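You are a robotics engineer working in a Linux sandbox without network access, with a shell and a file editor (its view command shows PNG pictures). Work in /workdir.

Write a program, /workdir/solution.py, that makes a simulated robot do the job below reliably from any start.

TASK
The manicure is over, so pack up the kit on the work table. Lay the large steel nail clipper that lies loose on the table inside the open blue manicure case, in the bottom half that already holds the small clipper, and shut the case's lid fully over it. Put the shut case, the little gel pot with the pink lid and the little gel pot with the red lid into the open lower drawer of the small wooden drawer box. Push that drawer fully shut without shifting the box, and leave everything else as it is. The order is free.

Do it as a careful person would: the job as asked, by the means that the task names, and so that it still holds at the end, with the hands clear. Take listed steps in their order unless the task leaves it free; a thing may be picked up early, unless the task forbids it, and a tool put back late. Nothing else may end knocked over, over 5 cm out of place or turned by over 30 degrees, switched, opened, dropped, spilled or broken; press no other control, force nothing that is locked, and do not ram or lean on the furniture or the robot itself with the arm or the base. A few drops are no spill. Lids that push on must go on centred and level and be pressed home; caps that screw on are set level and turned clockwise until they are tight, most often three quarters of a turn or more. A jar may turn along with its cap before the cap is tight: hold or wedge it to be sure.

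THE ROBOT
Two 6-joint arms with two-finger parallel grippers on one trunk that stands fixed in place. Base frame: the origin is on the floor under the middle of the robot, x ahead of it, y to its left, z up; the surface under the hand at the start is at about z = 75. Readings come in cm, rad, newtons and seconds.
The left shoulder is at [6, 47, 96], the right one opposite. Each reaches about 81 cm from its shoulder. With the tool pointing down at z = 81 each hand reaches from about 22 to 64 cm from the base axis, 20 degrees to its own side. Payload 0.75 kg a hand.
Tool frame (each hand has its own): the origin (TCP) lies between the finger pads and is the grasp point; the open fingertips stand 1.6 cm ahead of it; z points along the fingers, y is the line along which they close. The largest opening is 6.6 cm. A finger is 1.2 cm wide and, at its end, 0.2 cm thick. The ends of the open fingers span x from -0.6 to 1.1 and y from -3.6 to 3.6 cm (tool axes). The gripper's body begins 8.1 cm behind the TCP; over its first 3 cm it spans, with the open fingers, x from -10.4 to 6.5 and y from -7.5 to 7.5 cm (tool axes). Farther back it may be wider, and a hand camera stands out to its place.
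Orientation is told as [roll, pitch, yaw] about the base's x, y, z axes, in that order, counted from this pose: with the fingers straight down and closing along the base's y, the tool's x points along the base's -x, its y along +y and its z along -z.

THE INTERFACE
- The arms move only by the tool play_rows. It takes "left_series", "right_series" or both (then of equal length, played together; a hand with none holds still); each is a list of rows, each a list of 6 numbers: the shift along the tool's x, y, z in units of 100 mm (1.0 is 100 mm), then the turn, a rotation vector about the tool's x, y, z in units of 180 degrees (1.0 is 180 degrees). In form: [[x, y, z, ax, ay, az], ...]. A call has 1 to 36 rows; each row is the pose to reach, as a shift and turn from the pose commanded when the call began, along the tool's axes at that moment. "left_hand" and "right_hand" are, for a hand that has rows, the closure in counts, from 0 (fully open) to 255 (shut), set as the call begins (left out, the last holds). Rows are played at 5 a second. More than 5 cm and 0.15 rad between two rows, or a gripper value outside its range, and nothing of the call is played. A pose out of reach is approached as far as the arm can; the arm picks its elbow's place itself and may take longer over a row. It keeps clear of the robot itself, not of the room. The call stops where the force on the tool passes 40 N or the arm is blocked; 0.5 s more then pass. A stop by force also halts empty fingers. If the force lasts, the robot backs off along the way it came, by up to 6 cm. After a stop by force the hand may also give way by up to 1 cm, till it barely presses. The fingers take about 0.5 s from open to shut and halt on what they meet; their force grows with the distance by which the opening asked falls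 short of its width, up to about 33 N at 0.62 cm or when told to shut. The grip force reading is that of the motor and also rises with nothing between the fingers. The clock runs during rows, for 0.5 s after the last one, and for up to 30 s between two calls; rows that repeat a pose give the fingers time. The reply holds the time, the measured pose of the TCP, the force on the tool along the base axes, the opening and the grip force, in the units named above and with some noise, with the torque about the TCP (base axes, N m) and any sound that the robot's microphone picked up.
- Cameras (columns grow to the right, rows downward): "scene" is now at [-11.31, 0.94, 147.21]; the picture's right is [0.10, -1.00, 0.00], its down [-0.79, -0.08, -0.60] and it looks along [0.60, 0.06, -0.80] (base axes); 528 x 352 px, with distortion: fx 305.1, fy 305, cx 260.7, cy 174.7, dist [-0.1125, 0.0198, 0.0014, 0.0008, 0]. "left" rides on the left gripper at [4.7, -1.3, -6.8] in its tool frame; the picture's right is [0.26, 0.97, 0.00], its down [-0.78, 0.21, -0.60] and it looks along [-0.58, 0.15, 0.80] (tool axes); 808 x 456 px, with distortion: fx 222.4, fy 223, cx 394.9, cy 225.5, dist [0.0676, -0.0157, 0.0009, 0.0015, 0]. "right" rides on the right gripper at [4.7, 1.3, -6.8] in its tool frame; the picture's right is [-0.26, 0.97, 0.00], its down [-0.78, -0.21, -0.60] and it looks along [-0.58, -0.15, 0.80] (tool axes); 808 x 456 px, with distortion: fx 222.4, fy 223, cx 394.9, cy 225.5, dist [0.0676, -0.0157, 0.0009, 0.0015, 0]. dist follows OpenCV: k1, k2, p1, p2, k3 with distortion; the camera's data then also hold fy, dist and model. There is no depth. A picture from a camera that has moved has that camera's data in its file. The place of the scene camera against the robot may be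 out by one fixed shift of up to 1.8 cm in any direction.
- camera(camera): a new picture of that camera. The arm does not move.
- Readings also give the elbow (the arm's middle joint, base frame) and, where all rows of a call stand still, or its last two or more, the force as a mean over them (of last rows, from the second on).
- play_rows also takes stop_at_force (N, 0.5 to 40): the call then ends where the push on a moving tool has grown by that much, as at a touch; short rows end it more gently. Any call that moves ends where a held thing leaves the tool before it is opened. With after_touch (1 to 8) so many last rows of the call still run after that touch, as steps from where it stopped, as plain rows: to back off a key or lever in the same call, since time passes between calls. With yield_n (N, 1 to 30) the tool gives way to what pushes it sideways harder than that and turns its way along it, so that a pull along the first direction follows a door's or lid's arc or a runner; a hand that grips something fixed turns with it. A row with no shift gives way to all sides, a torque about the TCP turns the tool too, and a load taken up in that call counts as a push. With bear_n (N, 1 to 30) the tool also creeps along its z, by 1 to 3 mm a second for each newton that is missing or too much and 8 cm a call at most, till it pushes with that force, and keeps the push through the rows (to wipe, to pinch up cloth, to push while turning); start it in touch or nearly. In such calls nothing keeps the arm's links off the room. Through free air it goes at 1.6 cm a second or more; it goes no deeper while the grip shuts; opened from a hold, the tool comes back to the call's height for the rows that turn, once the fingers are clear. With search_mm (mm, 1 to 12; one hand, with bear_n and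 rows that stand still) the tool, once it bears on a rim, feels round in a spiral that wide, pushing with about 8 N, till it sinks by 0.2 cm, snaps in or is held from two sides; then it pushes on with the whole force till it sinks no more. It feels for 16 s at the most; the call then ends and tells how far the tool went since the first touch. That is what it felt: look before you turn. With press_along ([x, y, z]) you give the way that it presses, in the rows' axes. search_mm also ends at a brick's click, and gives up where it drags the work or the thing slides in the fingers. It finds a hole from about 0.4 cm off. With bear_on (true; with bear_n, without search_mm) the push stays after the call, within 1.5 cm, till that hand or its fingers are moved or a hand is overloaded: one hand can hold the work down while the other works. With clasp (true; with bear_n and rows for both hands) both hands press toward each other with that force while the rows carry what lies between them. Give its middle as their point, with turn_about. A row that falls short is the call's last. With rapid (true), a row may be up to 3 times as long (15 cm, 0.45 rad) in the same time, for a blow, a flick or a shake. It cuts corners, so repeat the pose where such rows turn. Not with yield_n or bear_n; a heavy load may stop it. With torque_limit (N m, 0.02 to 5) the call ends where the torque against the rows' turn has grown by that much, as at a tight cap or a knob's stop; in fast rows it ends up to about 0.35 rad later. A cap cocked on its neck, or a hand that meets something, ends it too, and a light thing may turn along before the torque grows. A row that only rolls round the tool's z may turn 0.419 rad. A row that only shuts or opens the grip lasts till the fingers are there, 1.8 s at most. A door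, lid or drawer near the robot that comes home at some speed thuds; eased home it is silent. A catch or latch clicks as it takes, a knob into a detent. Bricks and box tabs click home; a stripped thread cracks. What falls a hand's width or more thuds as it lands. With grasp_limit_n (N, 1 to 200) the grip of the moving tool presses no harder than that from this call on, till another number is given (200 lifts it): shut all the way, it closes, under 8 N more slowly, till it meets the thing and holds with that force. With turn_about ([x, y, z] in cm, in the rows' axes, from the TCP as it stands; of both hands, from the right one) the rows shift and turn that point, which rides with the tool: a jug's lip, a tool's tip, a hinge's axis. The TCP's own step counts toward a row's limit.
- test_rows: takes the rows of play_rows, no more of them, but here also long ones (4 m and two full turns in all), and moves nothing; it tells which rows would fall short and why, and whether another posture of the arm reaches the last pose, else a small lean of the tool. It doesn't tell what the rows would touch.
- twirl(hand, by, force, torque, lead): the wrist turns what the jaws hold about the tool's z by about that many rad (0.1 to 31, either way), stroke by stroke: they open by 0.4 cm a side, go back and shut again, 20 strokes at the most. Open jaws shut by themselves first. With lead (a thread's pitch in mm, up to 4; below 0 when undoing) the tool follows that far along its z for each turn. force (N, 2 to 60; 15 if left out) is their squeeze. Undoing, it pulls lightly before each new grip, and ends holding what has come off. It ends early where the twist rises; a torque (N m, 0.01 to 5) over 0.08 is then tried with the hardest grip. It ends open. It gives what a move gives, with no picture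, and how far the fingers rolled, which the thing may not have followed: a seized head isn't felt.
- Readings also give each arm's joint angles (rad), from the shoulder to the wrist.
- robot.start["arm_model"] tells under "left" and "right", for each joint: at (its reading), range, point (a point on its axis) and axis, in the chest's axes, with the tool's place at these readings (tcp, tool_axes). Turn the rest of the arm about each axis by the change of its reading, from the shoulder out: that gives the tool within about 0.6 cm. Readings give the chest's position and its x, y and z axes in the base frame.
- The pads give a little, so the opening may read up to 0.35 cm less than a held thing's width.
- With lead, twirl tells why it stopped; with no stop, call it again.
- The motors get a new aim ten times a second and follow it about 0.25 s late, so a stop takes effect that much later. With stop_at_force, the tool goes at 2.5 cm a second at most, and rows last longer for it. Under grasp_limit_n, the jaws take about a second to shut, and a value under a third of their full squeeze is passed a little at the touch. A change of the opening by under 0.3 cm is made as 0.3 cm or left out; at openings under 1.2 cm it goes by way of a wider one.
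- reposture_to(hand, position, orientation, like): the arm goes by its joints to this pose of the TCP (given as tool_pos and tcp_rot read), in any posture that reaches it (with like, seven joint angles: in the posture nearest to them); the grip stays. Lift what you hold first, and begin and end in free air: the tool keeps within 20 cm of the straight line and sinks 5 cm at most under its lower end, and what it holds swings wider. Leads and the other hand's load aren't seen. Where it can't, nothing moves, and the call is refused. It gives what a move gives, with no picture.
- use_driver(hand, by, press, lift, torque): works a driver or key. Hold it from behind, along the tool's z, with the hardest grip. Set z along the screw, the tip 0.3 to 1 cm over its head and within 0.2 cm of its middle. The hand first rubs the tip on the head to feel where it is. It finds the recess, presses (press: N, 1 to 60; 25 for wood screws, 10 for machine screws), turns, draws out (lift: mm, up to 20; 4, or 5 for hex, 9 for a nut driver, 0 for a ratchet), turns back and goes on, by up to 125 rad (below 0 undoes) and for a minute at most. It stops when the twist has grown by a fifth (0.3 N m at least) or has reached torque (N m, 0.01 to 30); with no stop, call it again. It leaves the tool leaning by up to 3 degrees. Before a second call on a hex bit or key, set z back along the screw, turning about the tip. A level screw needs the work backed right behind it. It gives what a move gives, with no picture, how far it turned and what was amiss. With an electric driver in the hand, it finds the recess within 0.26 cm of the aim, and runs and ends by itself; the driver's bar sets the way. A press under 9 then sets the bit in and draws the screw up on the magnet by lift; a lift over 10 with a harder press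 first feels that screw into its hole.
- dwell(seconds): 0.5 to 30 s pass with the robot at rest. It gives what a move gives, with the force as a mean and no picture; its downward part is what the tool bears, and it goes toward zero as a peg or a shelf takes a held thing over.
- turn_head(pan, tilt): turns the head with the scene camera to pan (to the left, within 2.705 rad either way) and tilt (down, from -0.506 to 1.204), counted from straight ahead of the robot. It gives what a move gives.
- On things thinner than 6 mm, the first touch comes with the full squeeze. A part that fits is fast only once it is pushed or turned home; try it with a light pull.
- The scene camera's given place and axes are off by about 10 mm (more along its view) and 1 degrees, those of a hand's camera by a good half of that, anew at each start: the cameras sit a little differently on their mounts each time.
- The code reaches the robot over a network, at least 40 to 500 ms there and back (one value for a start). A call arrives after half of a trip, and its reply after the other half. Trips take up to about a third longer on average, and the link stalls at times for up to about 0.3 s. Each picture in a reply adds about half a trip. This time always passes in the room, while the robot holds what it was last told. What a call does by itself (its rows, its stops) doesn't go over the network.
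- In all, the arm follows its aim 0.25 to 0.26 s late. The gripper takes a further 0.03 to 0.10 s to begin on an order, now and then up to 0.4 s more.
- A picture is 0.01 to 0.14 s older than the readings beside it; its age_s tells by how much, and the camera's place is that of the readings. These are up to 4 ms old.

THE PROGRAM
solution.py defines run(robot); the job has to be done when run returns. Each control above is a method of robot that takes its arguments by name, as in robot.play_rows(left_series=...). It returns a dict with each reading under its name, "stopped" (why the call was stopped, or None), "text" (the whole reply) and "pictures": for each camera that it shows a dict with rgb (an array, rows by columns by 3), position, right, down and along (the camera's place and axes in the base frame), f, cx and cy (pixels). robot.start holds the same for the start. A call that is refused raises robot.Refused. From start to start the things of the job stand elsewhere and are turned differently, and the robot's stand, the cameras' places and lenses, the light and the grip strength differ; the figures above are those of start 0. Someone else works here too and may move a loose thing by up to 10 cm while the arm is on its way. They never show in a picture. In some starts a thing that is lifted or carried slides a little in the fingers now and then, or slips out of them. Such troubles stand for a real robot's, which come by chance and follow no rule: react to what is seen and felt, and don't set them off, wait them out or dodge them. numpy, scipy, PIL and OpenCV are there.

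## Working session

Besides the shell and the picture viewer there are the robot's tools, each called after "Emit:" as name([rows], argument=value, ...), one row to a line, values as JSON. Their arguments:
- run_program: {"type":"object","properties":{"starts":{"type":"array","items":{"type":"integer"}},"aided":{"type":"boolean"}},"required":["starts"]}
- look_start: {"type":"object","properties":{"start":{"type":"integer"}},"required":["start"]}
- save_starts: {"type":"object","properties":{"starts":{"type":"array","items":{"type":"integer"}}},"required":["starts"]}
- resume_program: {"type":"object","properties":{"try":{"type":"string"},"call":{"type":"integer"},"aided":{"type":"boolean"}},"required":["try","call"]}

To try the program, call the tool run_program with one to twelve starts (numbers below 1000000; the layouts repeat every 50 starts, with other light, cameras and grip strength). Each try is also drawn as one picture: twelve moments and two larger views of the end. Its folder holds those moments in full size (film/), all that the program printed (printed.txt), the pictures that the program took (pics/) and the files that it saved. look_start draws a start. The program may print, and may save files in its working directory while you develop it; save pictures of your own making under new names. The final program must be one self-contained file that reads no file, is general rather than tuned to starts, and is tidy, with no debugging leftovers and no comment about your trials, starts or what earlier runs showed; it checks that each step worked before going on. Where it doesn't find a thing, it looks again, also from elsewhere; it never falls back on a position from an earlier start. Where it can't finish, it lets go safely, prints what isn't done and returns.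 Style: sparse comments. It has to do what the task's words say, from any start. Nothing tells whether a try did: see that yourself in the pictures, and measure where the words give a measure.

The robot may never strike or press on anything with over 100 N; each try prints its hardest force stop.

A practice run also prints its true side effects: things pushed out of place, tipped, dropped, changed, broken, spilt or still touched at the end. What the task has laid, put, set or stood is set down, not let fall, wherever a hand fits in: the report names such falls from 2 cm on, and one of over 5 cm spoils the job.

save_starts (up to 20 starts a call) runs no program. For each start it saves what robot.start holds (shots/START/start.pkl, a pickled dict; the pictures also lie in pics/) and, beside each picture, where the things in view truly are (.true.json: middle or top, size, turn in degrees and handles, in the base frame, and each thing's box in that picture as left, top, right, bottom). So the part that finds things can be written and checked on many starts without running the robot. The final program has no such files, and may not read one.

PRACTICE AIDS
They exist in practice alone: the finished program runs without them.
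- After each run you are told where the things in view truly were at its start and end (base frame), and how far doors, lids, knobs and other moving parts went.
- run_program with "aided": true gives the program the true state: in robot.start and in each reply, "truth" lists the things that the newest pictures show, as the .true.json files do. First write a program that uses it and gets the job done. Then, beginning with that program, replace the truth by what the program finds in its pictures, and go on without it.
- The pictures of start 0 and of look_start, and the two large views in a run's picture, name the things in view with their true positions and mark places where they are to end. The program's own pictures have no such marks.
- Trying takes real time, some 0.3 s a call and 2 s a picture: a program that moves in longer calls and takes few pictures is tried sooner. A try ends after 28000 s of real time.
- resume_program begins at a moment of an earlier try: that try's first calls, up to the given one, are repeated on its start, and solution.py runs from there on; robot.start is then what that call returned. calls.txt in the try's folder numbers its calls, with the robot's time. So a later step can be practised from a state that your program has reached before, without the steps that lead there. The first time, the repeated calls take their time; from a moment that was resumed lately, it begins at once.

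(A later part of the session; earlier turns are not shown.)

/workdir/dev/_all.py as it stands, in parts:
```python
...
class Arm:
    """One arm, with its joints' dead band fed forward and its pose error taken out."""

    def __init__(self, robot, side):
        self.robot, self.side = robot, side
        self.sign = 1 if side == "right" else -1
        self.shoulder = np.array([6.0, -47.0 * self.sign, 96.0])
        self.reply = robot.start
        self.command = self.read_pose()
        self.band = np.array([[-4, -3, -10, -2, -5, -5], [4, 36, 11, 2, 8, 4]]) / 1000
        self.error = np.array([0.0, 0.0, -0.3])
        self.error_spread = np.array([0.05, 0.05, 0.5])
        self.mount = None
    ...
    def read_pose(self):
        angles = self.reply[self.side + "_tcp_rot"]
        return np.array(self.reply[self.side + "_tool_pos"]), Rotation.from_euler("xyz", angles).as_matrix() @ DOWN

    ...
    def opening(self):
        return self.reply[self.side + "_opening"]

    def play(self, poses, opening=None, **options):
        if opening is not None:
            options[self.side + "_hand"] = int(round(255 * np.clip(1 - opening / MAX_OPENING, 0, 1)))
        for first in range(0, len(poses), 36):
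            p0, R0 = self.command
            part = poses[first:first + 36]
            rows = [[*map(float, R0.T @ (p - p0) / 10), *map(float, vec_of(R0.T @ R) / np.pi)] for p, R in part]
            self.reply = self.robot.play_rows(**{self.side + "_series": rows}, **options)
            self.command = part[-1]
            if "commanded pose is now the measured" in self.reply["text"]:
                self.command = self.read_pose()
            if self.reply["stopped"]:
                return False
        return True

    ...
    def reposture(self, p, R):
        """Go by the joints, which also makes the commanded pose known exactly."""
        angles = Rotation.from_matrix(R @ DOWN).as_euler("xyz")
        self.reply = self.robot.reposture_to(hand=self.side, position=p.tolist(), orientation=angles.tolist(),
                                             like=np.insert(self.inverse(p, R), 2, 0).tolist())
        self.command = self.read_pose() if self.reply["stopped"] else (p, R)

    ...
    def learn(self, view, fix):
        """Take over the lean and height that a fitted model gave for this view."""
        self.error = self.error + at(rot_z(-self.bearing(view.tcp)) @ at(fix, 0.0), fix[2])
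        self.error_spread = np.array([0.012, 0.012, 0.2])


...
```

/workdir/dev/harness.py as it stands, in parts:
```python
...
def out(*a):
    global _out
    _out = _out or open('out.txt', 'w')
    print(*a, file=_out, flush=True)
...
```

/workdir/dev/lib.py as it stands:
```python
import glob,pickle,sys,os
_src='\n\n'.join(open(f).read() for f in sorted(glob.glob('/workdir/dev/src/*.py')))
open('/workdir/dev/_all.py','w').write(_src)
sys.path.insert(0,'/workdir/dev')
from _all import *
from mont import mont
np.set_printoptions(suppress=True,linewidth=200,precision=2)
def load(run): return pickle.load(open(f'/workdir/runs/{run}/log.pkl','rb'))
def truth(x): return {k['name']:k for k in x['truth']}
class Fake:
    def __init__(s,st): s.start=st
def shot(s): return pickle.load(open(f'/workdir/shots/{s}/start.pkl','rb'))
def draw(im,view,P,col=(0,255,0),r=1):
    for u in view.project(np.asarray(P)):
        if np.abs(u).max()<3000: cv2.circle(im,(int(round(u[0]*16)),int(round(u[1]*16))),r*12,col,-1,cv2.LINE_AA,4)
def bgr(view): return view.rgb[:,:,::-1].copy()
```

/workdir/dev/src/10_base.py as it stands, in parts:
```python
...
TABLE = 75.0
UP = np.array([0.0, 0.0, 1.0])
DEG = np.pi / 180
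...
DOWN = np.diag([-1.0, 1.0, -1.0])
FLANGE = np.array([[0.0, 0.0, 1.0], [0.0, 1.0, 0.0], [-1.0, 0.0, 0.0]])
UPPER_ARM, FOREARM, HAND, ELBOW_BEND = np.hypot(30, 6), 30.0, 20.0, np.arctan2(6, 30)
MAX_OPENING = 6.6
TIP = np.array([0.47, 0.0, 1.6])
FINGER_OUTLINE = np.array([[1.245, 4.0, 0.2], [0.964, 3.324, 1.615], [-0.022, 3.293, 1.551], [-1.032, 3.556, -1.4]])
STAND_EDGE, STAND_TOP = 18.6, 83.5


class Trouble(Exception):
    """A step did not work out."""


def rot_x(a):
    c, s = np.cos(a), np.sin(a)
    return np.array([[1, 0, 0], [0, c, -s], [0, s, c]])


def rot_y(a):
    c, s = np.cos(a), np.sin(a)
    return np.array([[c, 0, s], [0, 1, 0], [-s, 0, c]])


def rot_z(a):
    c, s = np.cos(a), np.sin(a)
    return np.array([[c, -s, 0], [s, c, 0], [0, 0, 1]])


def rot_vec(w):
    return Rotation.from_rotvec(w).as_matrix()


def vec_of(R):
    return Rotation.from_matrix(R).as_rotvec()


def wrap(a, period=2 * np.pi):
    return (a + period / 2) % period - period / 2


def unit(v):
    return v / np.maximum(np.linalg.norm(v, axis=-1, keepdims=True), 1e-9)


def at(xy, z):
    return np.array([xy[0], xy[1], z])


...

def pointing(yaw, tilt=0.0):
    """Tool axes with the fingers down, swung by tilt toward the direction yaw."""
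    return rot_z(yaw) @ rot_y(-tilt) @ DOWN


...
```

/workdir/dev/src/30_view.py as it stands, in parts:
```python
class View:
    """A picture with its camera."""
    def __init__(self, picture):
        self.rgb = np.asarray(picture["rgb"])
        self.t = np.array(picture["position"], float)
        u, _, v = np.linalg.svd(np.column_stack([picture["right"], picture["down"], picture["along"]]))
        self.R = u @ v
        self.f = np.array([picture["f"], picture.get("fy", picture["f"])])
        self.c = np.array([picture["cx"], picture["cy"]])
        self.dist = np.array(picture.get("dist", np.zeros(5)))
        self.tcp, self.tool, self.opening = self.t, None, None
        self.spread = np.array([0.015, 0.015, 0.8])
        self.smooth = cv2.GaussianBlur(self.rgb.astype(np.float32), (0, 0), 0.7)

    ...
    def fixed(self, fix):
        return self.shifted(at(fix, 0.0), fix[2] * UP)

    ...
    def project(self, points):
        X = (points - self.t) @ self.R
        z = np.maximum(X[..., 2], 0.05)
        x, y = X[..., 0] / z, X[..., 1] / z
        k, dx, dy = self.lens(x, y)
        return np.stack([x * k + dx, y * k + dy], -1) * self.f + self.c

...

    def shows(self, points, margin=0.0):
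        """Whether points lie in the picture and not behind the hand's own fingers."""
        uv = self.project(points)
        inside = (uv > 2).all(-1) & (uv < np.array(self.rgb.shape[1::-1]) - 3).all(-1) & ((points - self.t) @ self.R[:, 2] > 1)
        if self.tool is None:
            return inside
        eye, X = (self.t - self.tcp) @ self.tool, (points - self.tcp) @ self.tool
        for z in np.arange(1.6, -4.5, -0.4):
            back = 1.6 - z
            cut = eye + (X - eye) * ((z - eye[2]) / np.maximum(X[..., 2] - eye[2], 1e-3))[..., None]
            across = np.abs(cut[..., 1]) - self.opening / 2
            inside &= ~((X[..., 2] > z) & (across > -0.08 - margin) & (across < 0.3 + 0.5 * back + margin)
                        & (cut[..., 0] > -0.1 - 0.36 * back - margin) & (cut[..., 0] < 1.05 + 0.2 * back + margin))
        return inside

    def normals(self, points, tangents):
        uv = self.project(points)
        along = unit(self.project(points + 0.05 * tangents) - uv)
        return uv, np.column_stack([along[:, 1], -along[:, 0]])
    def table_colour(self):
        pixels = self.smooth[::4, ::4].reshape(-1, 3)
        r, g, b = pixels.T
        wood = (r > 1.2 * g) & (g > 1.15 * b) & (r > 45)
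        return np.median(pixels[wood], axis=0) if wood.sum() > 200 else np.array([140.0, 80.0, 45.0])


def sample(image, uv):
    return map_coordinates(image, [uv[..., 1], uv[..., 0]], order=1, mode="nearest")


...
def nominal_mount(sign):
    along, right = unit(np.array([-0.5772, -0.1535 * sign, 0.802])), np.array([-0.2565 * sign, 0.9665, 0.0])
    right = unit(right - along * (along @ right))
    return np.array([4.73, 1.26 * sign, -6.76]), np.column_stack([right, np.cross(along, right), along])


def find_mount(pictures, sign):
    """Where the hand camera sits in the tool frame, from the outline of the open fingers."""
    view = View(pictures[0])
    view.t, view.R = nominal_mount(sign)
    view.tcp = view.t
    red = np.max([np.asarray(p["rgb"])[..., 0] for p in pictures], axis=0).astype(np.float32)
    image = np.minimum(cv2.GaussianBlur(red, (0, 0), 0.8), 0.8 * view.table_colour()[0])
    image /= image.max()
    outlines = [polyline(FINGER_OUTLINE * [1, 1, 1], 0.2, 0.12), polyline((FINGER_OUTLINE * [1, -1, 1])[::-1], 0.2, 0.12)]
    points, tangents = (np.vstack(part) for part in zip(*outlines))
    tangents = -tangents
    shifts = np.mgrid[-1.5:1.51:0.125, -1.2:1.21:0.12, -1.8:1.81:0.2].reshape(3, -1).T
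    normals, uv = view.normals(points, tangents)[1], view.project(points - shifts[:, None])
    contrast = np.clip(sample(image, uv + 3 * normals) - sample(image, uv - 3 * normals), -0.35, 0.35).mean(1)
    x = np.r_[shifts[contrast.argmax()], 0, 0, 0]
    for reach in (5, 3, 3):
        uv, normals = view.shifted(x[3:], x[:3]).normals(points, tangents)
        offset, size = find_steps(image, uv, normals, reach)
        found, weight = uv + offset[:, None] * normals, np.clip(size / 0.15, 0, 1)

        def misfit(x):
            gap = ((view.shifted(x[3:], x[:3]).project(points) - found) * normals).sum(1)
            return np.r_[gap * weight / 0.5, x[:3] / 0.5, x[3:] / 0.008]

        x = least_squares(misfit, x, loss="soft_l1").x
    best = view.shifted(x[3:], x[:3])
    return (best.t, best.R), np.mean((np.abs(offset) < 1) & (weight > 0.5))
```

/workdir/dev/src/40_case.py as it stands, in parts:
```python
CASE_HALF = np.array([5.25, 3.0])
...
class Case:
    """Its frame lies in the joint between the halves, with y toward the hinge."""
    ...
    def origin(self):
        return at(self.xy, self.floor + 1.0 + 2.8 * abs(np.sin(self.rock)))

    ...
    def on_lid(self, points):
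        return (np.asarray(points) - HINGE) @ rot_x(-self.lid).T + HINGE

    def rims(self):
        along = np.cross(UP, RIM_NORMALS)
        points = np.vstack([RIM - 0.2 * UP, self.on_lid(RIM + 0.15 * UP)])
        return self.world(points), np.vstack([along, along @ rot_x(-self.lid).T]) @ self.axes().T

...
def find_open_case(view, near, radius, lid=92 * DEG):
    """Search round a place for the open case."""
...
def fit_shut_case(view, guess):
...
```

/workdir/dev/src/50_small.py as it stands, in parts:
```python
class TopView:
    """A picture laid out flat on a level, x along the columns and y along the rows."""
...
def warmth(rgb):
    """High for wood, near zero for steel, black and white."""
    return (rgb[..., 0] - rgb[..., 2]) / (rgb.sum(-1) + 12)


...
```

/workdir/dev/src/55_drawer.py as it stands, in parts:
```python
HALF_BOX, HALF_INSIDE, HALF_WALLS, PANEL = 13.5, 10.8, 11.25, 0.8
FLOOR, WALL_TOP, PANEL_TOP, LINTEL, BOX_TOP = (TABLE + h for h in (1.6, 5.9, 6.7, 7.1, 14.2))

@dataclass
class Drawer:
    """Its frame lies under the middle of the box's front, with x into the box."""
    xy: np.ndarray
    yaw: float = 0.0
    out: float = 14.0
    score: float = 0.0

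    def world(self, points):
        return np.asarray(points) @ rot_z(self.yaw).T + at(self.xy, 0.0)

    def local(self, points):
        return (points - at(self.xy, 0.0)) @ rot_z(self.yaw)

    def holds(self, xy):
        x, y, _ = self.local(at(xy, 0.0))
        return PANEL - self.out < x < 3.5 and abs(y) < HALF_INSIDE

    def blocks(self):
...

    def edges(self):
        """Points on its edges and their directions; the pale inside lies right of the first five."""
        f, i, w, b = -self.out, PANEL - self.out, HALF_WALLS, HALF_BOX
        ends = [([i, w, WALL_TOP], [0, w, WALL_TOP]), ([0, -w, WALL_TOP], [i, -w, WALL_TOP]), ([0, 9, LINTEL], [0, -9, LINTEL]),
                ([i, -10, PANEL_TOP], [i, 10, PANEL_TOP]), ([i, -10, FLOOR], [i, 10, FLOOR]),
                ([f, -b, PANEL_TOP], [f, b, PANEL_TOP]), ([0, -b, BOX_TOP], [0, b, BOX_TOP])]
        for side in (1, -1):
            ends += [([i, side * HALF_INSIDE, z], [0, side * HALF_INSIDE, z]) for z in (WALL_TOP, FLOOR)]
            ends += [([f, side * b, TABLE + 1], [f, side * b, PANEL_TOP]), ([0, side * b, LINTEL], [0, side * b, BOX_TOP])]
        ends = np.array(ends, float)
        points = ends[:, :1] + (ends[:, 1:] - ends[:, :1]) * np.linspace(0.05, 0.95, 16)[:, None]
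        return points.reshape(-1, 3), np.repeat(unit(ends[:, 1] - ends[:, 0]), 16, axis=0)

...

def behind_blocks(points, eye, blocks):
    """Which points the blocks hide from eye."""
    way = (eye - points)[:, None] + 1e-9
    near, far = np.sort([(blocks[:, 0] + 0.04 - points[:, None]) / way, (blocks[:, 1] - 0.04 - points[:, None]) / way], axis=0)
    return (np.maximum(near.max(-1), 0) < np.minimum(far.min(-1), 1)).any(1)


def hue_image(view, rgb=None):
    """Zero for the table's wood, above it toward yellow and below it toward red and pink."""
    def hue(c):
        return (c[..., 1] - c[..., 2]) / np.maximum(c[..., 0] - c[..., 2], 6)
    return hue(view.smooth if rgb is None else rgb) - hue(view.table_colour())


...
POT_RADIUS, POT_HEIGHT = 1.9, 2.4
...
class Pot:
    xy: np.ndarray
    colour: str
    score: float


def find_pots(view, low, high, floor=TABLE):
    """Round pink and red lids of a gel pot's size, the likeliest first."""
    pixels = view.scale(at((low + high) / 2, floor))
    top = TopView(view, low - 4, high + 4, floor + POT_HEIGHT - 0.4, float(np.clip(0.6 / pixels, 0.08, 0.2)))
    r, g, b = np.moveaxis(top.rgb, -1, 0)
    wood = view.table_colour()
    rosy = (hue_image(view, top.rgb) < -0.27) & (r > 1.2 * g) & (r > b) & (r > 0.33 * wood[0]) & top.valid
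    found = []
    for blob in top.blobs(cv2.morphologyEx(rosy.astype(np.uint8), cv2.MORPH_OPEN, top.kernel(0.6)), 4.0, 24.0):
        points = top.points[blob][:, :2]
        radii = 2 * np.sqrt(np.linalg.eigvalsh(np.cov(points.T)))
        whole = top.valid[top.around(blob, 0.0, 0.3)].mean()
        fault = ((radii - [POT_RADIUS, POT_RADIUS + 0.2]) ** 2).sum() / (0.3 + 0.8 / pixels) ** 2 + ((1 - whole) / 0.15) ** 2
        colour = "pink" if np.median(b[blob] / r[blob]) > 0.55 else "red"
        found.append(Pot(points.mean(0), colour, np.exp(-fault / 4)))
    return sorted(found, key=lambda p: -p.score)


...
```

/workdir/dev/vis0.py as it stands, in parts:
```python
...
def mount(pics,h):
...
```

View /workdir/dev/a.png

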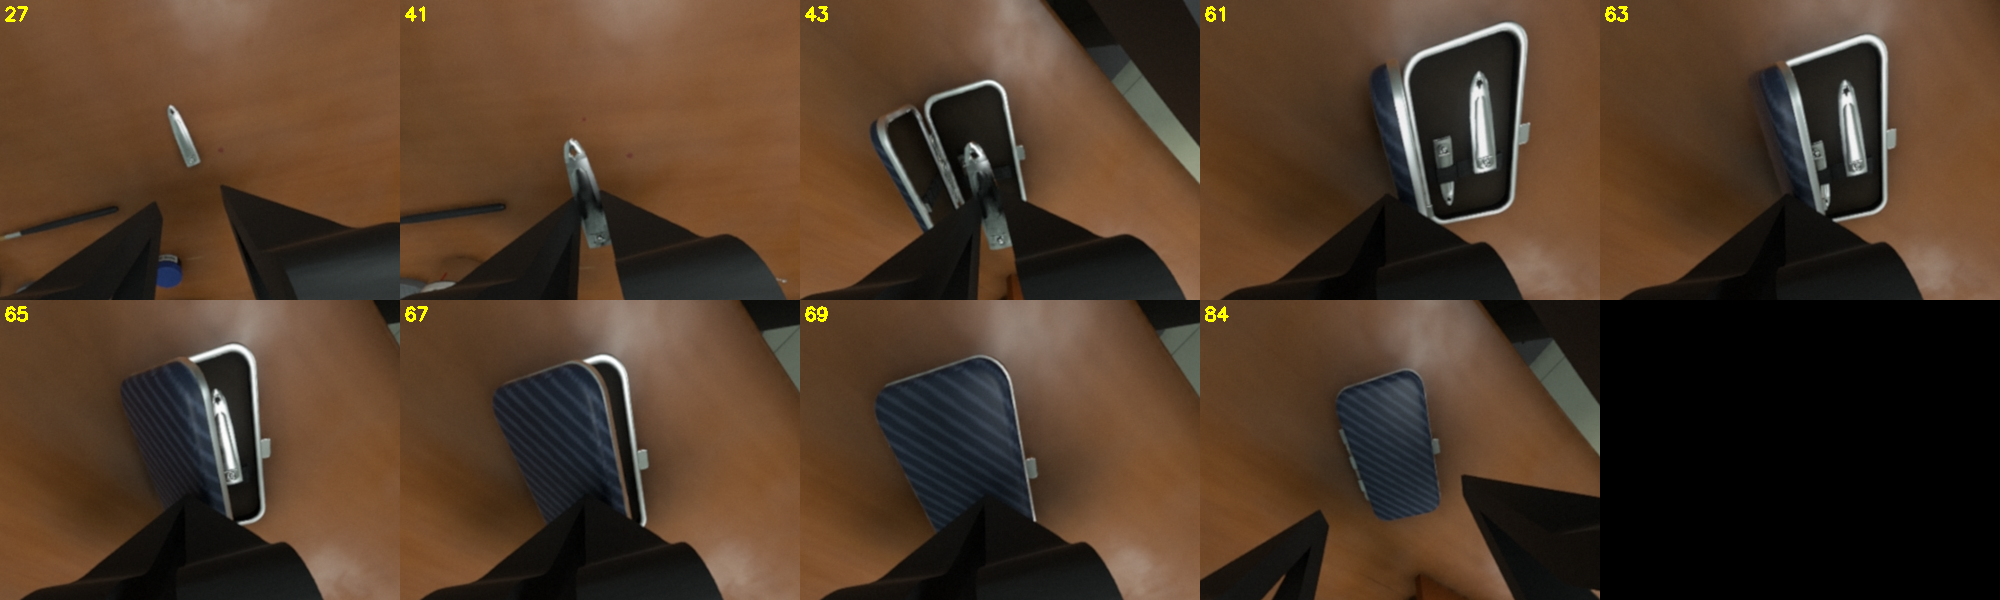

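```bash
cd /workdir/dev; python3 - <<'E'
s=open('src/10_base.py').read()
s=s[:s.index('def pointing')]+'''def pointing(yaw, tilt=0.0, lean=0.0):
    """Tool axes with the fingers down, swung by tilt toward the direction yaw and by lean to its left."""
    return rot_z(yaw) @ rot_x(lean) @ rot_y(-tilt) @ DOWN


def raised(pose, dz):
    return pose[0] + dz * UP, pose[1]


def excess(value, limit, scale):
    return max(0.0, value - limit) / scale


def least(options):
    """The option whose first entry is the smallest."""
    return min(options, key=lambda option: option[0])


def grid(*axes):
    return np.array(np.meshgrid(*axes, indexing="ij"), float).reshape(len(axes), -1).T


@dataclass
class Solid:
    """Blocks, each given by its low and high corner, in a level frame of their own."""
    origin: np.ndarray
    yaw: float
    blocks: np.ndarray

    def gap(self, points):
        local = ((points - self.origin) @ rot_z(self.yaw))[:, None]
        beyond = np.maximum(self.blocks[:, 0] - local, local - self.blocks[:, 1])
        return (np.linalg.norm(np.maximum(beyond, 0), axis=-1) + np.minimum(beyond.max(-1), 0)).min()


def behind_blocks(points, eye, blocks):
    """Which points the blocks hide from eye."""
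    start = points[..., None, :]
    way = eye - start + 1e-9
    near, far = np.sort([(blocks[:, 0] + 0.04 - start) / way, (blocks[:, 1] - 0.04 - start) / way], axis=0)
    return (np.maximum(near.max(-1), 0) < np.minimum(far.min(-1), 1)).any(-1)
'''
s=s.replace("STAND_EDGE, STAND_TOP = 18.6, 83.5\n","STAND = np.array([[[-50, -75, 70], [18.6, 75, 83.5]], [[-4, 38, 70], [15, 56, 97]], [[-4, -56, 70], [15, -38, 97]]])\n")
open('src/10_base.py','w').write(s)

s=open('src/55_drawer.py').read()
a=s.index('def behind_blocks'); b=s.index('def hue_image')
s=s[:a]+s[b:]
s=s.replace('''    def edges(self):''','''    def solid(self):
        """The box and drawer, and the crowded parts of the table beside and behind them."""
        kept_out = [[[0, -HALF_BOX, TABLE], [19, HALF_BOX, LINTEL]], [[11, -90, TABLE], [40, -HALF_BOX, TABLE + 24]],
                    [[-5, HALF_BOX + 3, TABLE], [30, 60, TABLE + 6.5]]]
        return Solid(at(self.xy, 0.0), self.yaw, np.vstack([self.blocks()[:4], kept_out]))

    def edges(self):''')
s=s.replace('''    colour: str
    score: float
''','''    score: float = 0.0

    def solid(self, floor):
        return Solid(at(self.xy, floor), 0.0, np.array([[[-1.9, -1.1, 0], [1.9, 1.1, POT_HEIGHT]], [[-1.1, -1.9, 0], [1.1, 1.9, POT_HEIGHT]]]))
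''').replace('''        colour = "pink" if np.median(b[blob] / r[blob]) > 0.55 else "red"
''','').replace('Pot(points.mean(0), colour, ','Pot(points.mean(0), ')
open('src/55_drawer.py','w').write(s)

s=open('src/30_view.py').read()
s=s.replace("self.tcp, self.tool, self.opening = self.t, None, None","self.tcp, self.tool, self.opening, self.load = self.t, None, None, None")
s=s.replace('''    def shows(self, points, margin=0.0):
        """Whether points lie in the picture and not behind the hand's own fingers."""''','''    def tip_pose(self):
        return self.tcp + self.tool @ TIP, self.tool

    def shows(self, points, margin=0.0):
        """Whether points lie in the picture and not behind the hand's own fingers or their load."""''')
s=s.replace('''+ 0.2 * back + margin))
        return inside
''','''+ 0.2 * back + margin))
        if self.load is not None:
            place, axes, blocks = self.load
            inside &= ~behind_blocks((X - place) @ axes, (eye - place) @ axes, blocks)
        return inside
''')
open('src/30_view.py','w').write(s)
E
cat > src/20_arm.py <<'E'
def hand_points(opening, sign):
    """Points on the fingers, rail, cameras and wrist, from the fingertips along the tool's axes."""
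    fingers = [[x, side * (opening / 2 + 0.2 + 0.36 * back), 1.6 - back] for back in np.arange(0, 9.7, 1.2)
               for x in (max(-0.34 * back, -2), min(0.96 + 0.2 * back, 2)) for side in (1, -1)]
    rail = grid([-2, 2], np.linspace(-7.5, 7.5, 7), [-8.1, -11])
    box = grid([-10.6, -9, -7.5, -6, -4], [-2.1, 2.1], [-8.1, -10.5, -13])
    camera = grid([3.5, 5, 6.5], sign * 1.3 + np.array([-2, 2]), [-6.2, -8.5, -11])
    wrist = grid([-3, 3], [-3.5, 3.5], [-15, -19])
    return np.vstack([fingers, rail, box, camera, wrist]) - TIP


@dataclass
class Load:
    """What a hand holds: the hand's pose in the thing's frame, the thing's shape and where it came from."""
    grip: tuple
    blocks: np.ndarray
    width: float
    origin: tuple

    def points(self):
        corners = grid(*(np.linspace(a, b, 2 + int((b - a) / 2)) for a, b in self.blocks[0].T))
        return (corners - self.grip[0]) @ self.grip[1]


class Arm:
    """One arm, with its joints' dead band fed forward and its pose error taken out.

    A pose is the true place of the fingertips and the tool's axes.
    """

    def __init__(self, robot, side):
        self.robot, self.side = robot, side
        self.sign = 1 if side == "right" else -1
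        self.shoulder = np.array([6.0, -47.0 * self.sign, 96.0])
        self.reply = robot.start
        self.command = self.read_tcp()
        self.band = np.array([[-4, -3, -10, -2, -5, -5], [4, 36, 11, 2, 8, 4]]) / 1000
        self.error = np.array([0.0, 0.0, -0.2])
        self.error_spread = np.array([0.05, 0.05, 0.5])
        self.mount, self.load = None, None

    def forward(self, q):
        base = rot_z(self.sign * q[0])
        fore = base @ rot_y(q[1] + q[2] - np.pi / 2)
        wrist = self.shoulder + base @ rot_y(q[1] + ELBOW_BEND) @ UP * UPPER_ARM + fore[:, 0] * FOREARM
        R = fore @ rot_x(self.sign * q[3]) @ rot_y(q[4]) @ rot_x(self.sign * q[5]) @ FLANGE
        return wrist + R[:, 2] * HAND, R

    def inverse(self, p, R):
        w = p - R[:, 2] * HAND - self.shoulder
        d = min(max(np.linalg.norm(w), 5), UPPER_ARM + FOREARM - 0.05)
        lift = np.arccos((UPPER_ARM ** 2 + d * d - FOREARM ** 2) / (2 * UPPER_ARM * d))
        elbow = np.pi + ELBOW_BEND - np.arccos((UPPER_ARM ** 2 + FOREARM ** 2 - d * d) / (2 * UPPER_ARM * FOREARM))
        turn, pitch = np.arctan2(w[1], w[0]), np.arctan2(np.hypot(w[0], w[1]), w[2]) - lift - ELBOW_BEND
        M = (rot_z(turn) @ rot_y(pitch + elbow - np.pi / 2)).T @ R @ FLANGE.T
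        return np.array([self.sign * turn, pitch, elbow, self.sign * np.arctan2(M[1, 0], -M[2, 0]),
                         np.arccos(min(max(M[0, 0], -1), 1)), self.sign * np.arctan2(M[0, 1], M[0, 2])])

    def strain(self, pose):
        """Zero for an easy pose, about three at the limits of reach and joints."""
        tip, R = pose
        p = tip - R @ TIP
        q, reach = self.inverse(p, R), np.linalg.norm(p - R[:, 2] * HAND - self.shoulder)
        return (excess(reach, 56, 1.4) + excess(q[2], 2.85, 0.08) + excess(abs(q[3]), 0.9, 0.3) + excess(0.65, q[4], 0.1)
                + excess(q[4], 1.95, 0.08) + excess(abs(q[5]), 2.7, 0.1))

    def bearing(self, p):
        return np.arctan2(p[1] - self.shoulder[1], p[0] - self.shoulder[0])

    def read_tcp(self):
        angles = self.reply[self.side + "_tcp_rot"]
        return np.array(self.reply[self.side + "_tool_pos"]), Rotation.from_euler("xyz", angles).as_matrix() @ DOWN

    def lean(self, p):
        return rot_vec(rot_z(self.bearing(p)) @ at(self.error, 0.0))

    def pose(self):
        p, R = self.read_tcp()
        R = self.lean(p) @ R
        return p + self.error[2] * UP + R @ TIP, R

    def joints_for(self, pose):
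        tip, R = pose
        return self.inverse(tip - R @ TIP - self.error[2] * UP, self.lean(tip).T @ R)

    def opening(self):
        return self.reply[self.side + "_opening"]

    def holds(self):
        return self.load is not None and self.opening() > 0.5 * self.load.width

    def play(self, tcps, opening=None):
        """Play commanded poses of the TCP. Gives what the replies said."""
        options, said = {}, ""
        if opening is not None:
            options[self.side + "_hand"] = int(round(255 * np.clip(1 - opening / MAX_OPENING, 0, 1)))
        for first in range(0, len(tcps), 36):
            p0, R0 = self.command
            part = tcps[first:first + 36]
            rows = [[*map(float, R0.T @ (p - p0) / 10), *map(float, vec_of(R0.T @ R) / np.pi)] for p, R in part]
            try:
                self.reply = self.robot.play_rows(**{self.side + "_series": rows}, **options)
            except self.robot.Refused as refusal:
                raise Trouble(f"a move was refused: {refusal}") from refusal
            said += self.reply["text"]
            self.command = part[-1]
            if self.reply["stopped"] or "commanded pose is now the measured" in self.reply["text"]:
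                self.command = self.read_tcp()
            if self.reply["stopped"]:
                raise Stopped(f"the {self.side} arm was stopped: {self.reply['stopped']}")
            if self.load is not None and not self.holds():
                raise Trouble(f"the {self.side} hand lost its load")
        return said

    def line(self, start, goal, step):
        """Joint angles along a straight line of the TCP."""
        (p0, R0), (p1, R1) = self.forward(start), self.forward(goal)
        n = int(np.ceil(max(np.linalg.norm(p1 - p0) / step, np.abs(goal - start)[3:].max() / 0.12, 1)))
        swing = np.cross(R0[:, 2], R1[:, 2])
        swing = unit(swing) * np.arctan2(np.linalg.norm(swing), R0[:, 2] @ R1[:, 2])
        path = []
        for t in np.arange(1, n + 1) / n:
            path.append(self.inverse(p0 + t * (p1 - p0), rot_vec(t * swing) @ R0))
            path[-1][5] = start[5] + t * (goal[5] - start[5])
        return path

    def follow(self, poses, step=3.0, opening=None, free=True):
        """Move through poses and ease in at the last. Free moves also refresh the dead band."""
        path = [self.inverse(*self.read_tcp())]
        for pose in poses:
            path += self.line(path[-1], self.joints_for(pose), step)
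        if np.abs(path[-1] - path[-2]).max() > 0.03:
            path[-1:] = [path[-2] + share * (path[-1] - path[-2]) for share in (0.6, 0.9, 1.0)]
        low, high = self.band
        lag = np.clip(wrap(path[0] - self.inverse(*self.command)), low, high)
        run, tcps, (p0, R0) = np.zeros(6), [], self.command
        for before, q in zip(path, path[1:]):
            d = q - before
            run = np.where(run * d > 0, run + d, np.where(np.abs(d) > 1e-4, d, run))
            lag = lag + np.clip(np.abs(run) / 0.0015, 0, 1) * (np.where(run > 0, low, high) - lag)
            p, R = self.forward(q - lag)
            w = vec_of(R0.T @ R)
            n = int(np.ceil(max(np.linalg.norm(p - p0) / 4.9, np.linalg.norm(w) / 0.147, 1e-9)))
            tcps += [(p0 + (p - p0) * k / n, R0 @ rot_vec(w * k / n)) for k in range(1, n + 1)]
            p0, R0 = p, R
        said = self.play(tcps, opening)
        seen = wrap(self.inverse(*self.read_tcp()) - self.inverse(*self.command))
        if free and np.abs(seen).max() < 0.09:
            gain = np.clip(np.abs(run) / 0.004, 0, 0.75)
            self.band = self.band + gain * np.array([run > 0, run < 0]) * (seen - self.band)
        return said

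    def move(self, pose, **options):
        return self.follow([pose], **options)

    def miss(self, pose):
        """How far the fingertips are off the pose: lengthwise, in the way they close, and in height."""
        off = self.pose()[0] - pose[0]
        across = unit(at(pose[1][:, 1], 0.0))
        return np.abs([off @ np.cross(across, UP), off @ across, off[2]])

    def settle(self, pose, within=(0.25, 0.2, 0.5), step=1.5):
        for _ in range(6):
            if (self.miss(pose) < within).all():
                return
            self.move(pose, step=step)
        if self.miss(pose).max() > 1.5:
            raise Trouble(f"the {self.side} hand does not get to its place")

    def touch_down(self, pose, beyond=1.3):
        """Lower the hand till it no longer follows. Gives how far above the pose it came to rest."""
        self.move(raised(pose, 1.0), step=0.8, free=False)
        for dz in np.arange(0.6, -beyond, -0.35):
            before = self.pose()[0][2]
            self.move(raised(pose, dz), step=0.4, free=False)
            height = self.pose()[0][2]
            if height - pose[0][2] - dz > 0.3 and before - height < 0.16:
                break
        return self.pose()[0][2] - pose[0][2]

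    def grip(self, opening):
        self.play([self.command] * 4, opening)
        return self.opening()

    def reposture(self, pose):
        """Go by the joints, which also makes the commanded pose known exactly."""
        tip, R = pose
        p, angles = tip - R @ TIP, Rotation.from_matrix(R @ DOWN).as_euler("xyz")
        self.reply = self.robot.reposture_to(hand=self.side, position=p.tolist(), orientation=angles.tolist(),
                                             like=np.insert(self.inverse(p, R), 2, 0).tolist())
        self.command = self.read_tcp() if self.reply["stopped"] else (p, R)

    def picture(self):
        return self.robot.camera(camera=self.side)["pictures"][self.side]

    def view(self, picture):
        """The picture with its camera put where it truly is, as far as that is known."""
        view = View(picture)
        place, axes = nominal_mount(self.sign)
        R = view.R @ axes.T
        p = view.t - R @ place
        view.tcp, view.tool = p + self.error[2] * UP, self.lean(p) @ R
        view.t, view.R = view.tcp + view.tool @ self.mount[0], view.tool @ self.mount[1]
        view.spread, view.opening = self.error_spread, self.opening()
        if self.load is not None:
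            tip, axes = self.load.grip
            view.load = TIP - tip @ axes, axes.T, self.load.blocks + np.array([[-0.3], [0.3]])
        return view

    def look(self):
        return self.view(self.picture())

    def learn(self, view, fix):
        """Take over the lean and height that a fitted model gave for this view."""
        self.error = self.error + at(rot_z(-self.bearing(view.tcp)) @ at(fix, 0.0), fix[2])
        self.error_spread = np.array([0.012, 0.012, 0.2])

    def doubt(self):
        self.error_spread = np.maximum(self.error_spread, [0.025, 0.025, 0.4])
E
python3 - <<'E'
s=open('/workdir/dev/src/10_base.py').read()
s=s.replace('''    """A step did not work out."""
''','''    """A step did not work out."""


class Stopped(Trouble):
    """The robot broke off a move."""
''')
open('/workdir/dev/src/10_base.py','w').write(s)

s=open('/workdir/dev/src/40_case.py').read()
s=s.replace('''    def rims(self):''','''    def is_shut(self):
        return self.lid < 8 * DEG

    def place(self, grip):
        """A pose given in the case's frame, with the case taken as level."""
        return self.world(grip[0]), rot_z(self.yaw) @ grip[1]

    def solid(self):
        lid = self.on_lid(grid([-5.25, 5.25], [-3, 3], [0, 1.1]))
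        return Solid(self.origin(), self.yaw, np.array([[[-5.25, -3.5, -1], [5.25, 3.3, 0]], [at(lid.min(0), -1), lid.max(0)]]))

    def rims(self):''')
open('/workdir/dev/src/40_case.py','w').write(s)

s=open('/workdir/dev/src/50_small.py').read()
s=s.replace('''    yaw: float
    score: float

''','''    yaw: float = 0.0
    score: float = 0.0

    def solid(self):
        return Solid(at(self.xy, TABLE), self.yaw, CLIPPER_BLOCK)

''',1).replace('''@dataclass
class Clipper''','''CLIPPER_BLOCK = np.array([[[-2.6, -0.65, 0.0], [2.6, 0.65, 0.7]]])


@dataclass
class Clipper''')
s+='''

def find_shut_case(view, near, radius, floor):
    """Search round a case's last place for a dark patch of its shape. Keeps the hinge on the likelier side."""
    top = TopView(view, near.xy - radius - 7, near.xy + radius + 7, floor + 1.6, 0.2)
    dark = np.clip((0.45 - warmth(top.rgb) / warmth(view.table_colour())) / 0.2, -1, 1) * top.valid
    offsets = grid(*[np.arange(-35, 36) * top.cell] * 2)[:, ::-1]
    allowed = np.linalg.norm(top.points[..., :2] - near.xy, axis=-1) <= radius
    options = []
    for yaw in near.yaw + np.arange(-90, 90, 5) * DEG:
        beyond = np.abs(offsets @ rot_z(yaw)[:2, :2]) - CASE_HALF + 1.35
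        depth = np.linalg.norm(np.maximum(beyond, 0), axis=1) - 1.35
        shape = np.where(depth < 0, 1.0, -1.5 * (depth < 1.0)).reshape(71, 71)
        match = np.where(allowed, cv2.filter2D(dark.astype(np.float32), -1, shape, borderType=cv2.BORDER_CONSTANT), -np.inf)
        options.append((-match.max(), top.points.reshape(-1, 3)[match.argmax(), :2], yaw))
    _, xy, yaw = least(options)
    return fit_shut_case(view, Case(xy, yaw, 0.0, 0.0, floor))


def clipper_in_case(view, case):
    """The large clipper if it shows in the bottom half, with a score that tells if it lies flat and clear of the rim."""
    cell = 0.1
    x, y = np.meshgrid(np.arange(-4.55, 4.6, cell), np.arange(-2.35, 0.65, cell))
    points = case.world(np.stack([x, y, np.full_like(x, -0.35)], -1))
    steel = sample(view.smooth[..., 1], view.project(points)) > 0.75 * view.table_colour()[1]
    steel &= view.shows(points) & (np.hypot(np.maximum(np.abs(x) - 3.7, 0), np.maximum(-y - 1.5, 0)) < 0.85)
    steel = cv2.morphologyEx(steel.astype(np.uint8), cv2.MORPH_CLOSE, np.ones((3, 5)))
    count, labels, stats, _ = cv2.connectedComponentsWithStats(cv2.morphologyEx(steel, cv2.MORPH_OPEN, np.ones((4, 4))))
    if count < 2 or stats[1:, cv2.CC_STAT_AREA].max() * cell ** 2 < 2.0:
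        return None
    blob = labels == 1 + stats[1:, cv2.CC_STAT_AREA].argmax()
    flat = np.column_stack([x[blob], y[blob]])
    axis = np.linalg.eigh(np.cov(flat.T))[1][:, 1]
    along = flat @ axis
    middle = flat.mean(0) + axis * ((along.min() + along.max()) / 2 - along.mean())
    tips = middle + np.outer([-2.5, 2.5], axis)
    inside = (np.abs(tips[:, 0]) < 4.6).all() and (tips[:, 1] > -2.3).all() and (tips[:, 1] < 0.5).all()
    return Clipper(case.world(at(middle, 0.0))[:2], case.yaw + np.arctan2(axis[1], axis[0]), float(inside))
'''
open('/workdir/dev/src/50_small.py','w').write(s)
E
cat > t14.py <<'E'
from lib import *
import time
L=load('009_start26')
P={x['call'][0]:x for x in L[1:] if x['call'][1]=='camera'}
A=Arm(Fake(L[0]),'right'); A.mount,q=find_mount([P[3]['pictures']['right']] if 'right' in P[3]['pictures'] else [P[4]['pictures']['right']],1)
for n in (6,8,25,54,56,61,84):
    A.reply=P[n]['state']; v=A.view(P[n]['pictures']['right']); t=time.time()
    c,fix=find_open_case(v,np.array([28.,-8]),4); s,_=find_shut_case(v,Case(np.array([28.,-8]),-2.),4,TABLE)
    k=clipper_in_case(v.fixed(fix),c)
    print(n,c.xy,round(c.yaw/DEG),round(c.score,2),'shut',s.xy,round(s.yaw/DEG),round(s.score,2),k and (c.local(at(k.xy,76)),wrap(k.yaw-c.yaw,np.pi)/DEG,k.score),round(time.time()-t,1))
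E
python3 t14.py
```

```text
6 [27.55 -7.86] -159 0.83 shut [27.7  -8.69] -159 0.84 None 0.4
8 [27.7  -7.89] -159 0.81 shut [27.98 -8.1 ] -159 0.86 None 0.4
25 [ 28.51 -10.35] -131 0.83 shut [ 28.75 -10.69] -131 0.88 None 0.4
54 [ 28.55 -10.49] -131 0.79 shut [ 28.79 -10.52] -131 0.8 (array([ 1.  , -0.89, -0.23]), np.float64(-1.0211539668517207), 1.0) 0.4
56 [ 28.6  -10.44] -131 0.8 shut [ 28.75 -10.52] -131 0.87 (array([ 1.  , -0.9 , -0.23]), np.float64(-0.384755087603951), 1.0) 0.4
61 [ 28.5  -10.01] -131 0.76 shut [ 28.16 -10.94] -133 0.49 (array([ 0.98, -0.84, -0.21]), np.float64(3.661459538016263), 1.0) 0.4
84 [ 28.88 -11.27] 65 0.16 shut [ 28.72 -10.41] -131 0.9 None 0.4
```

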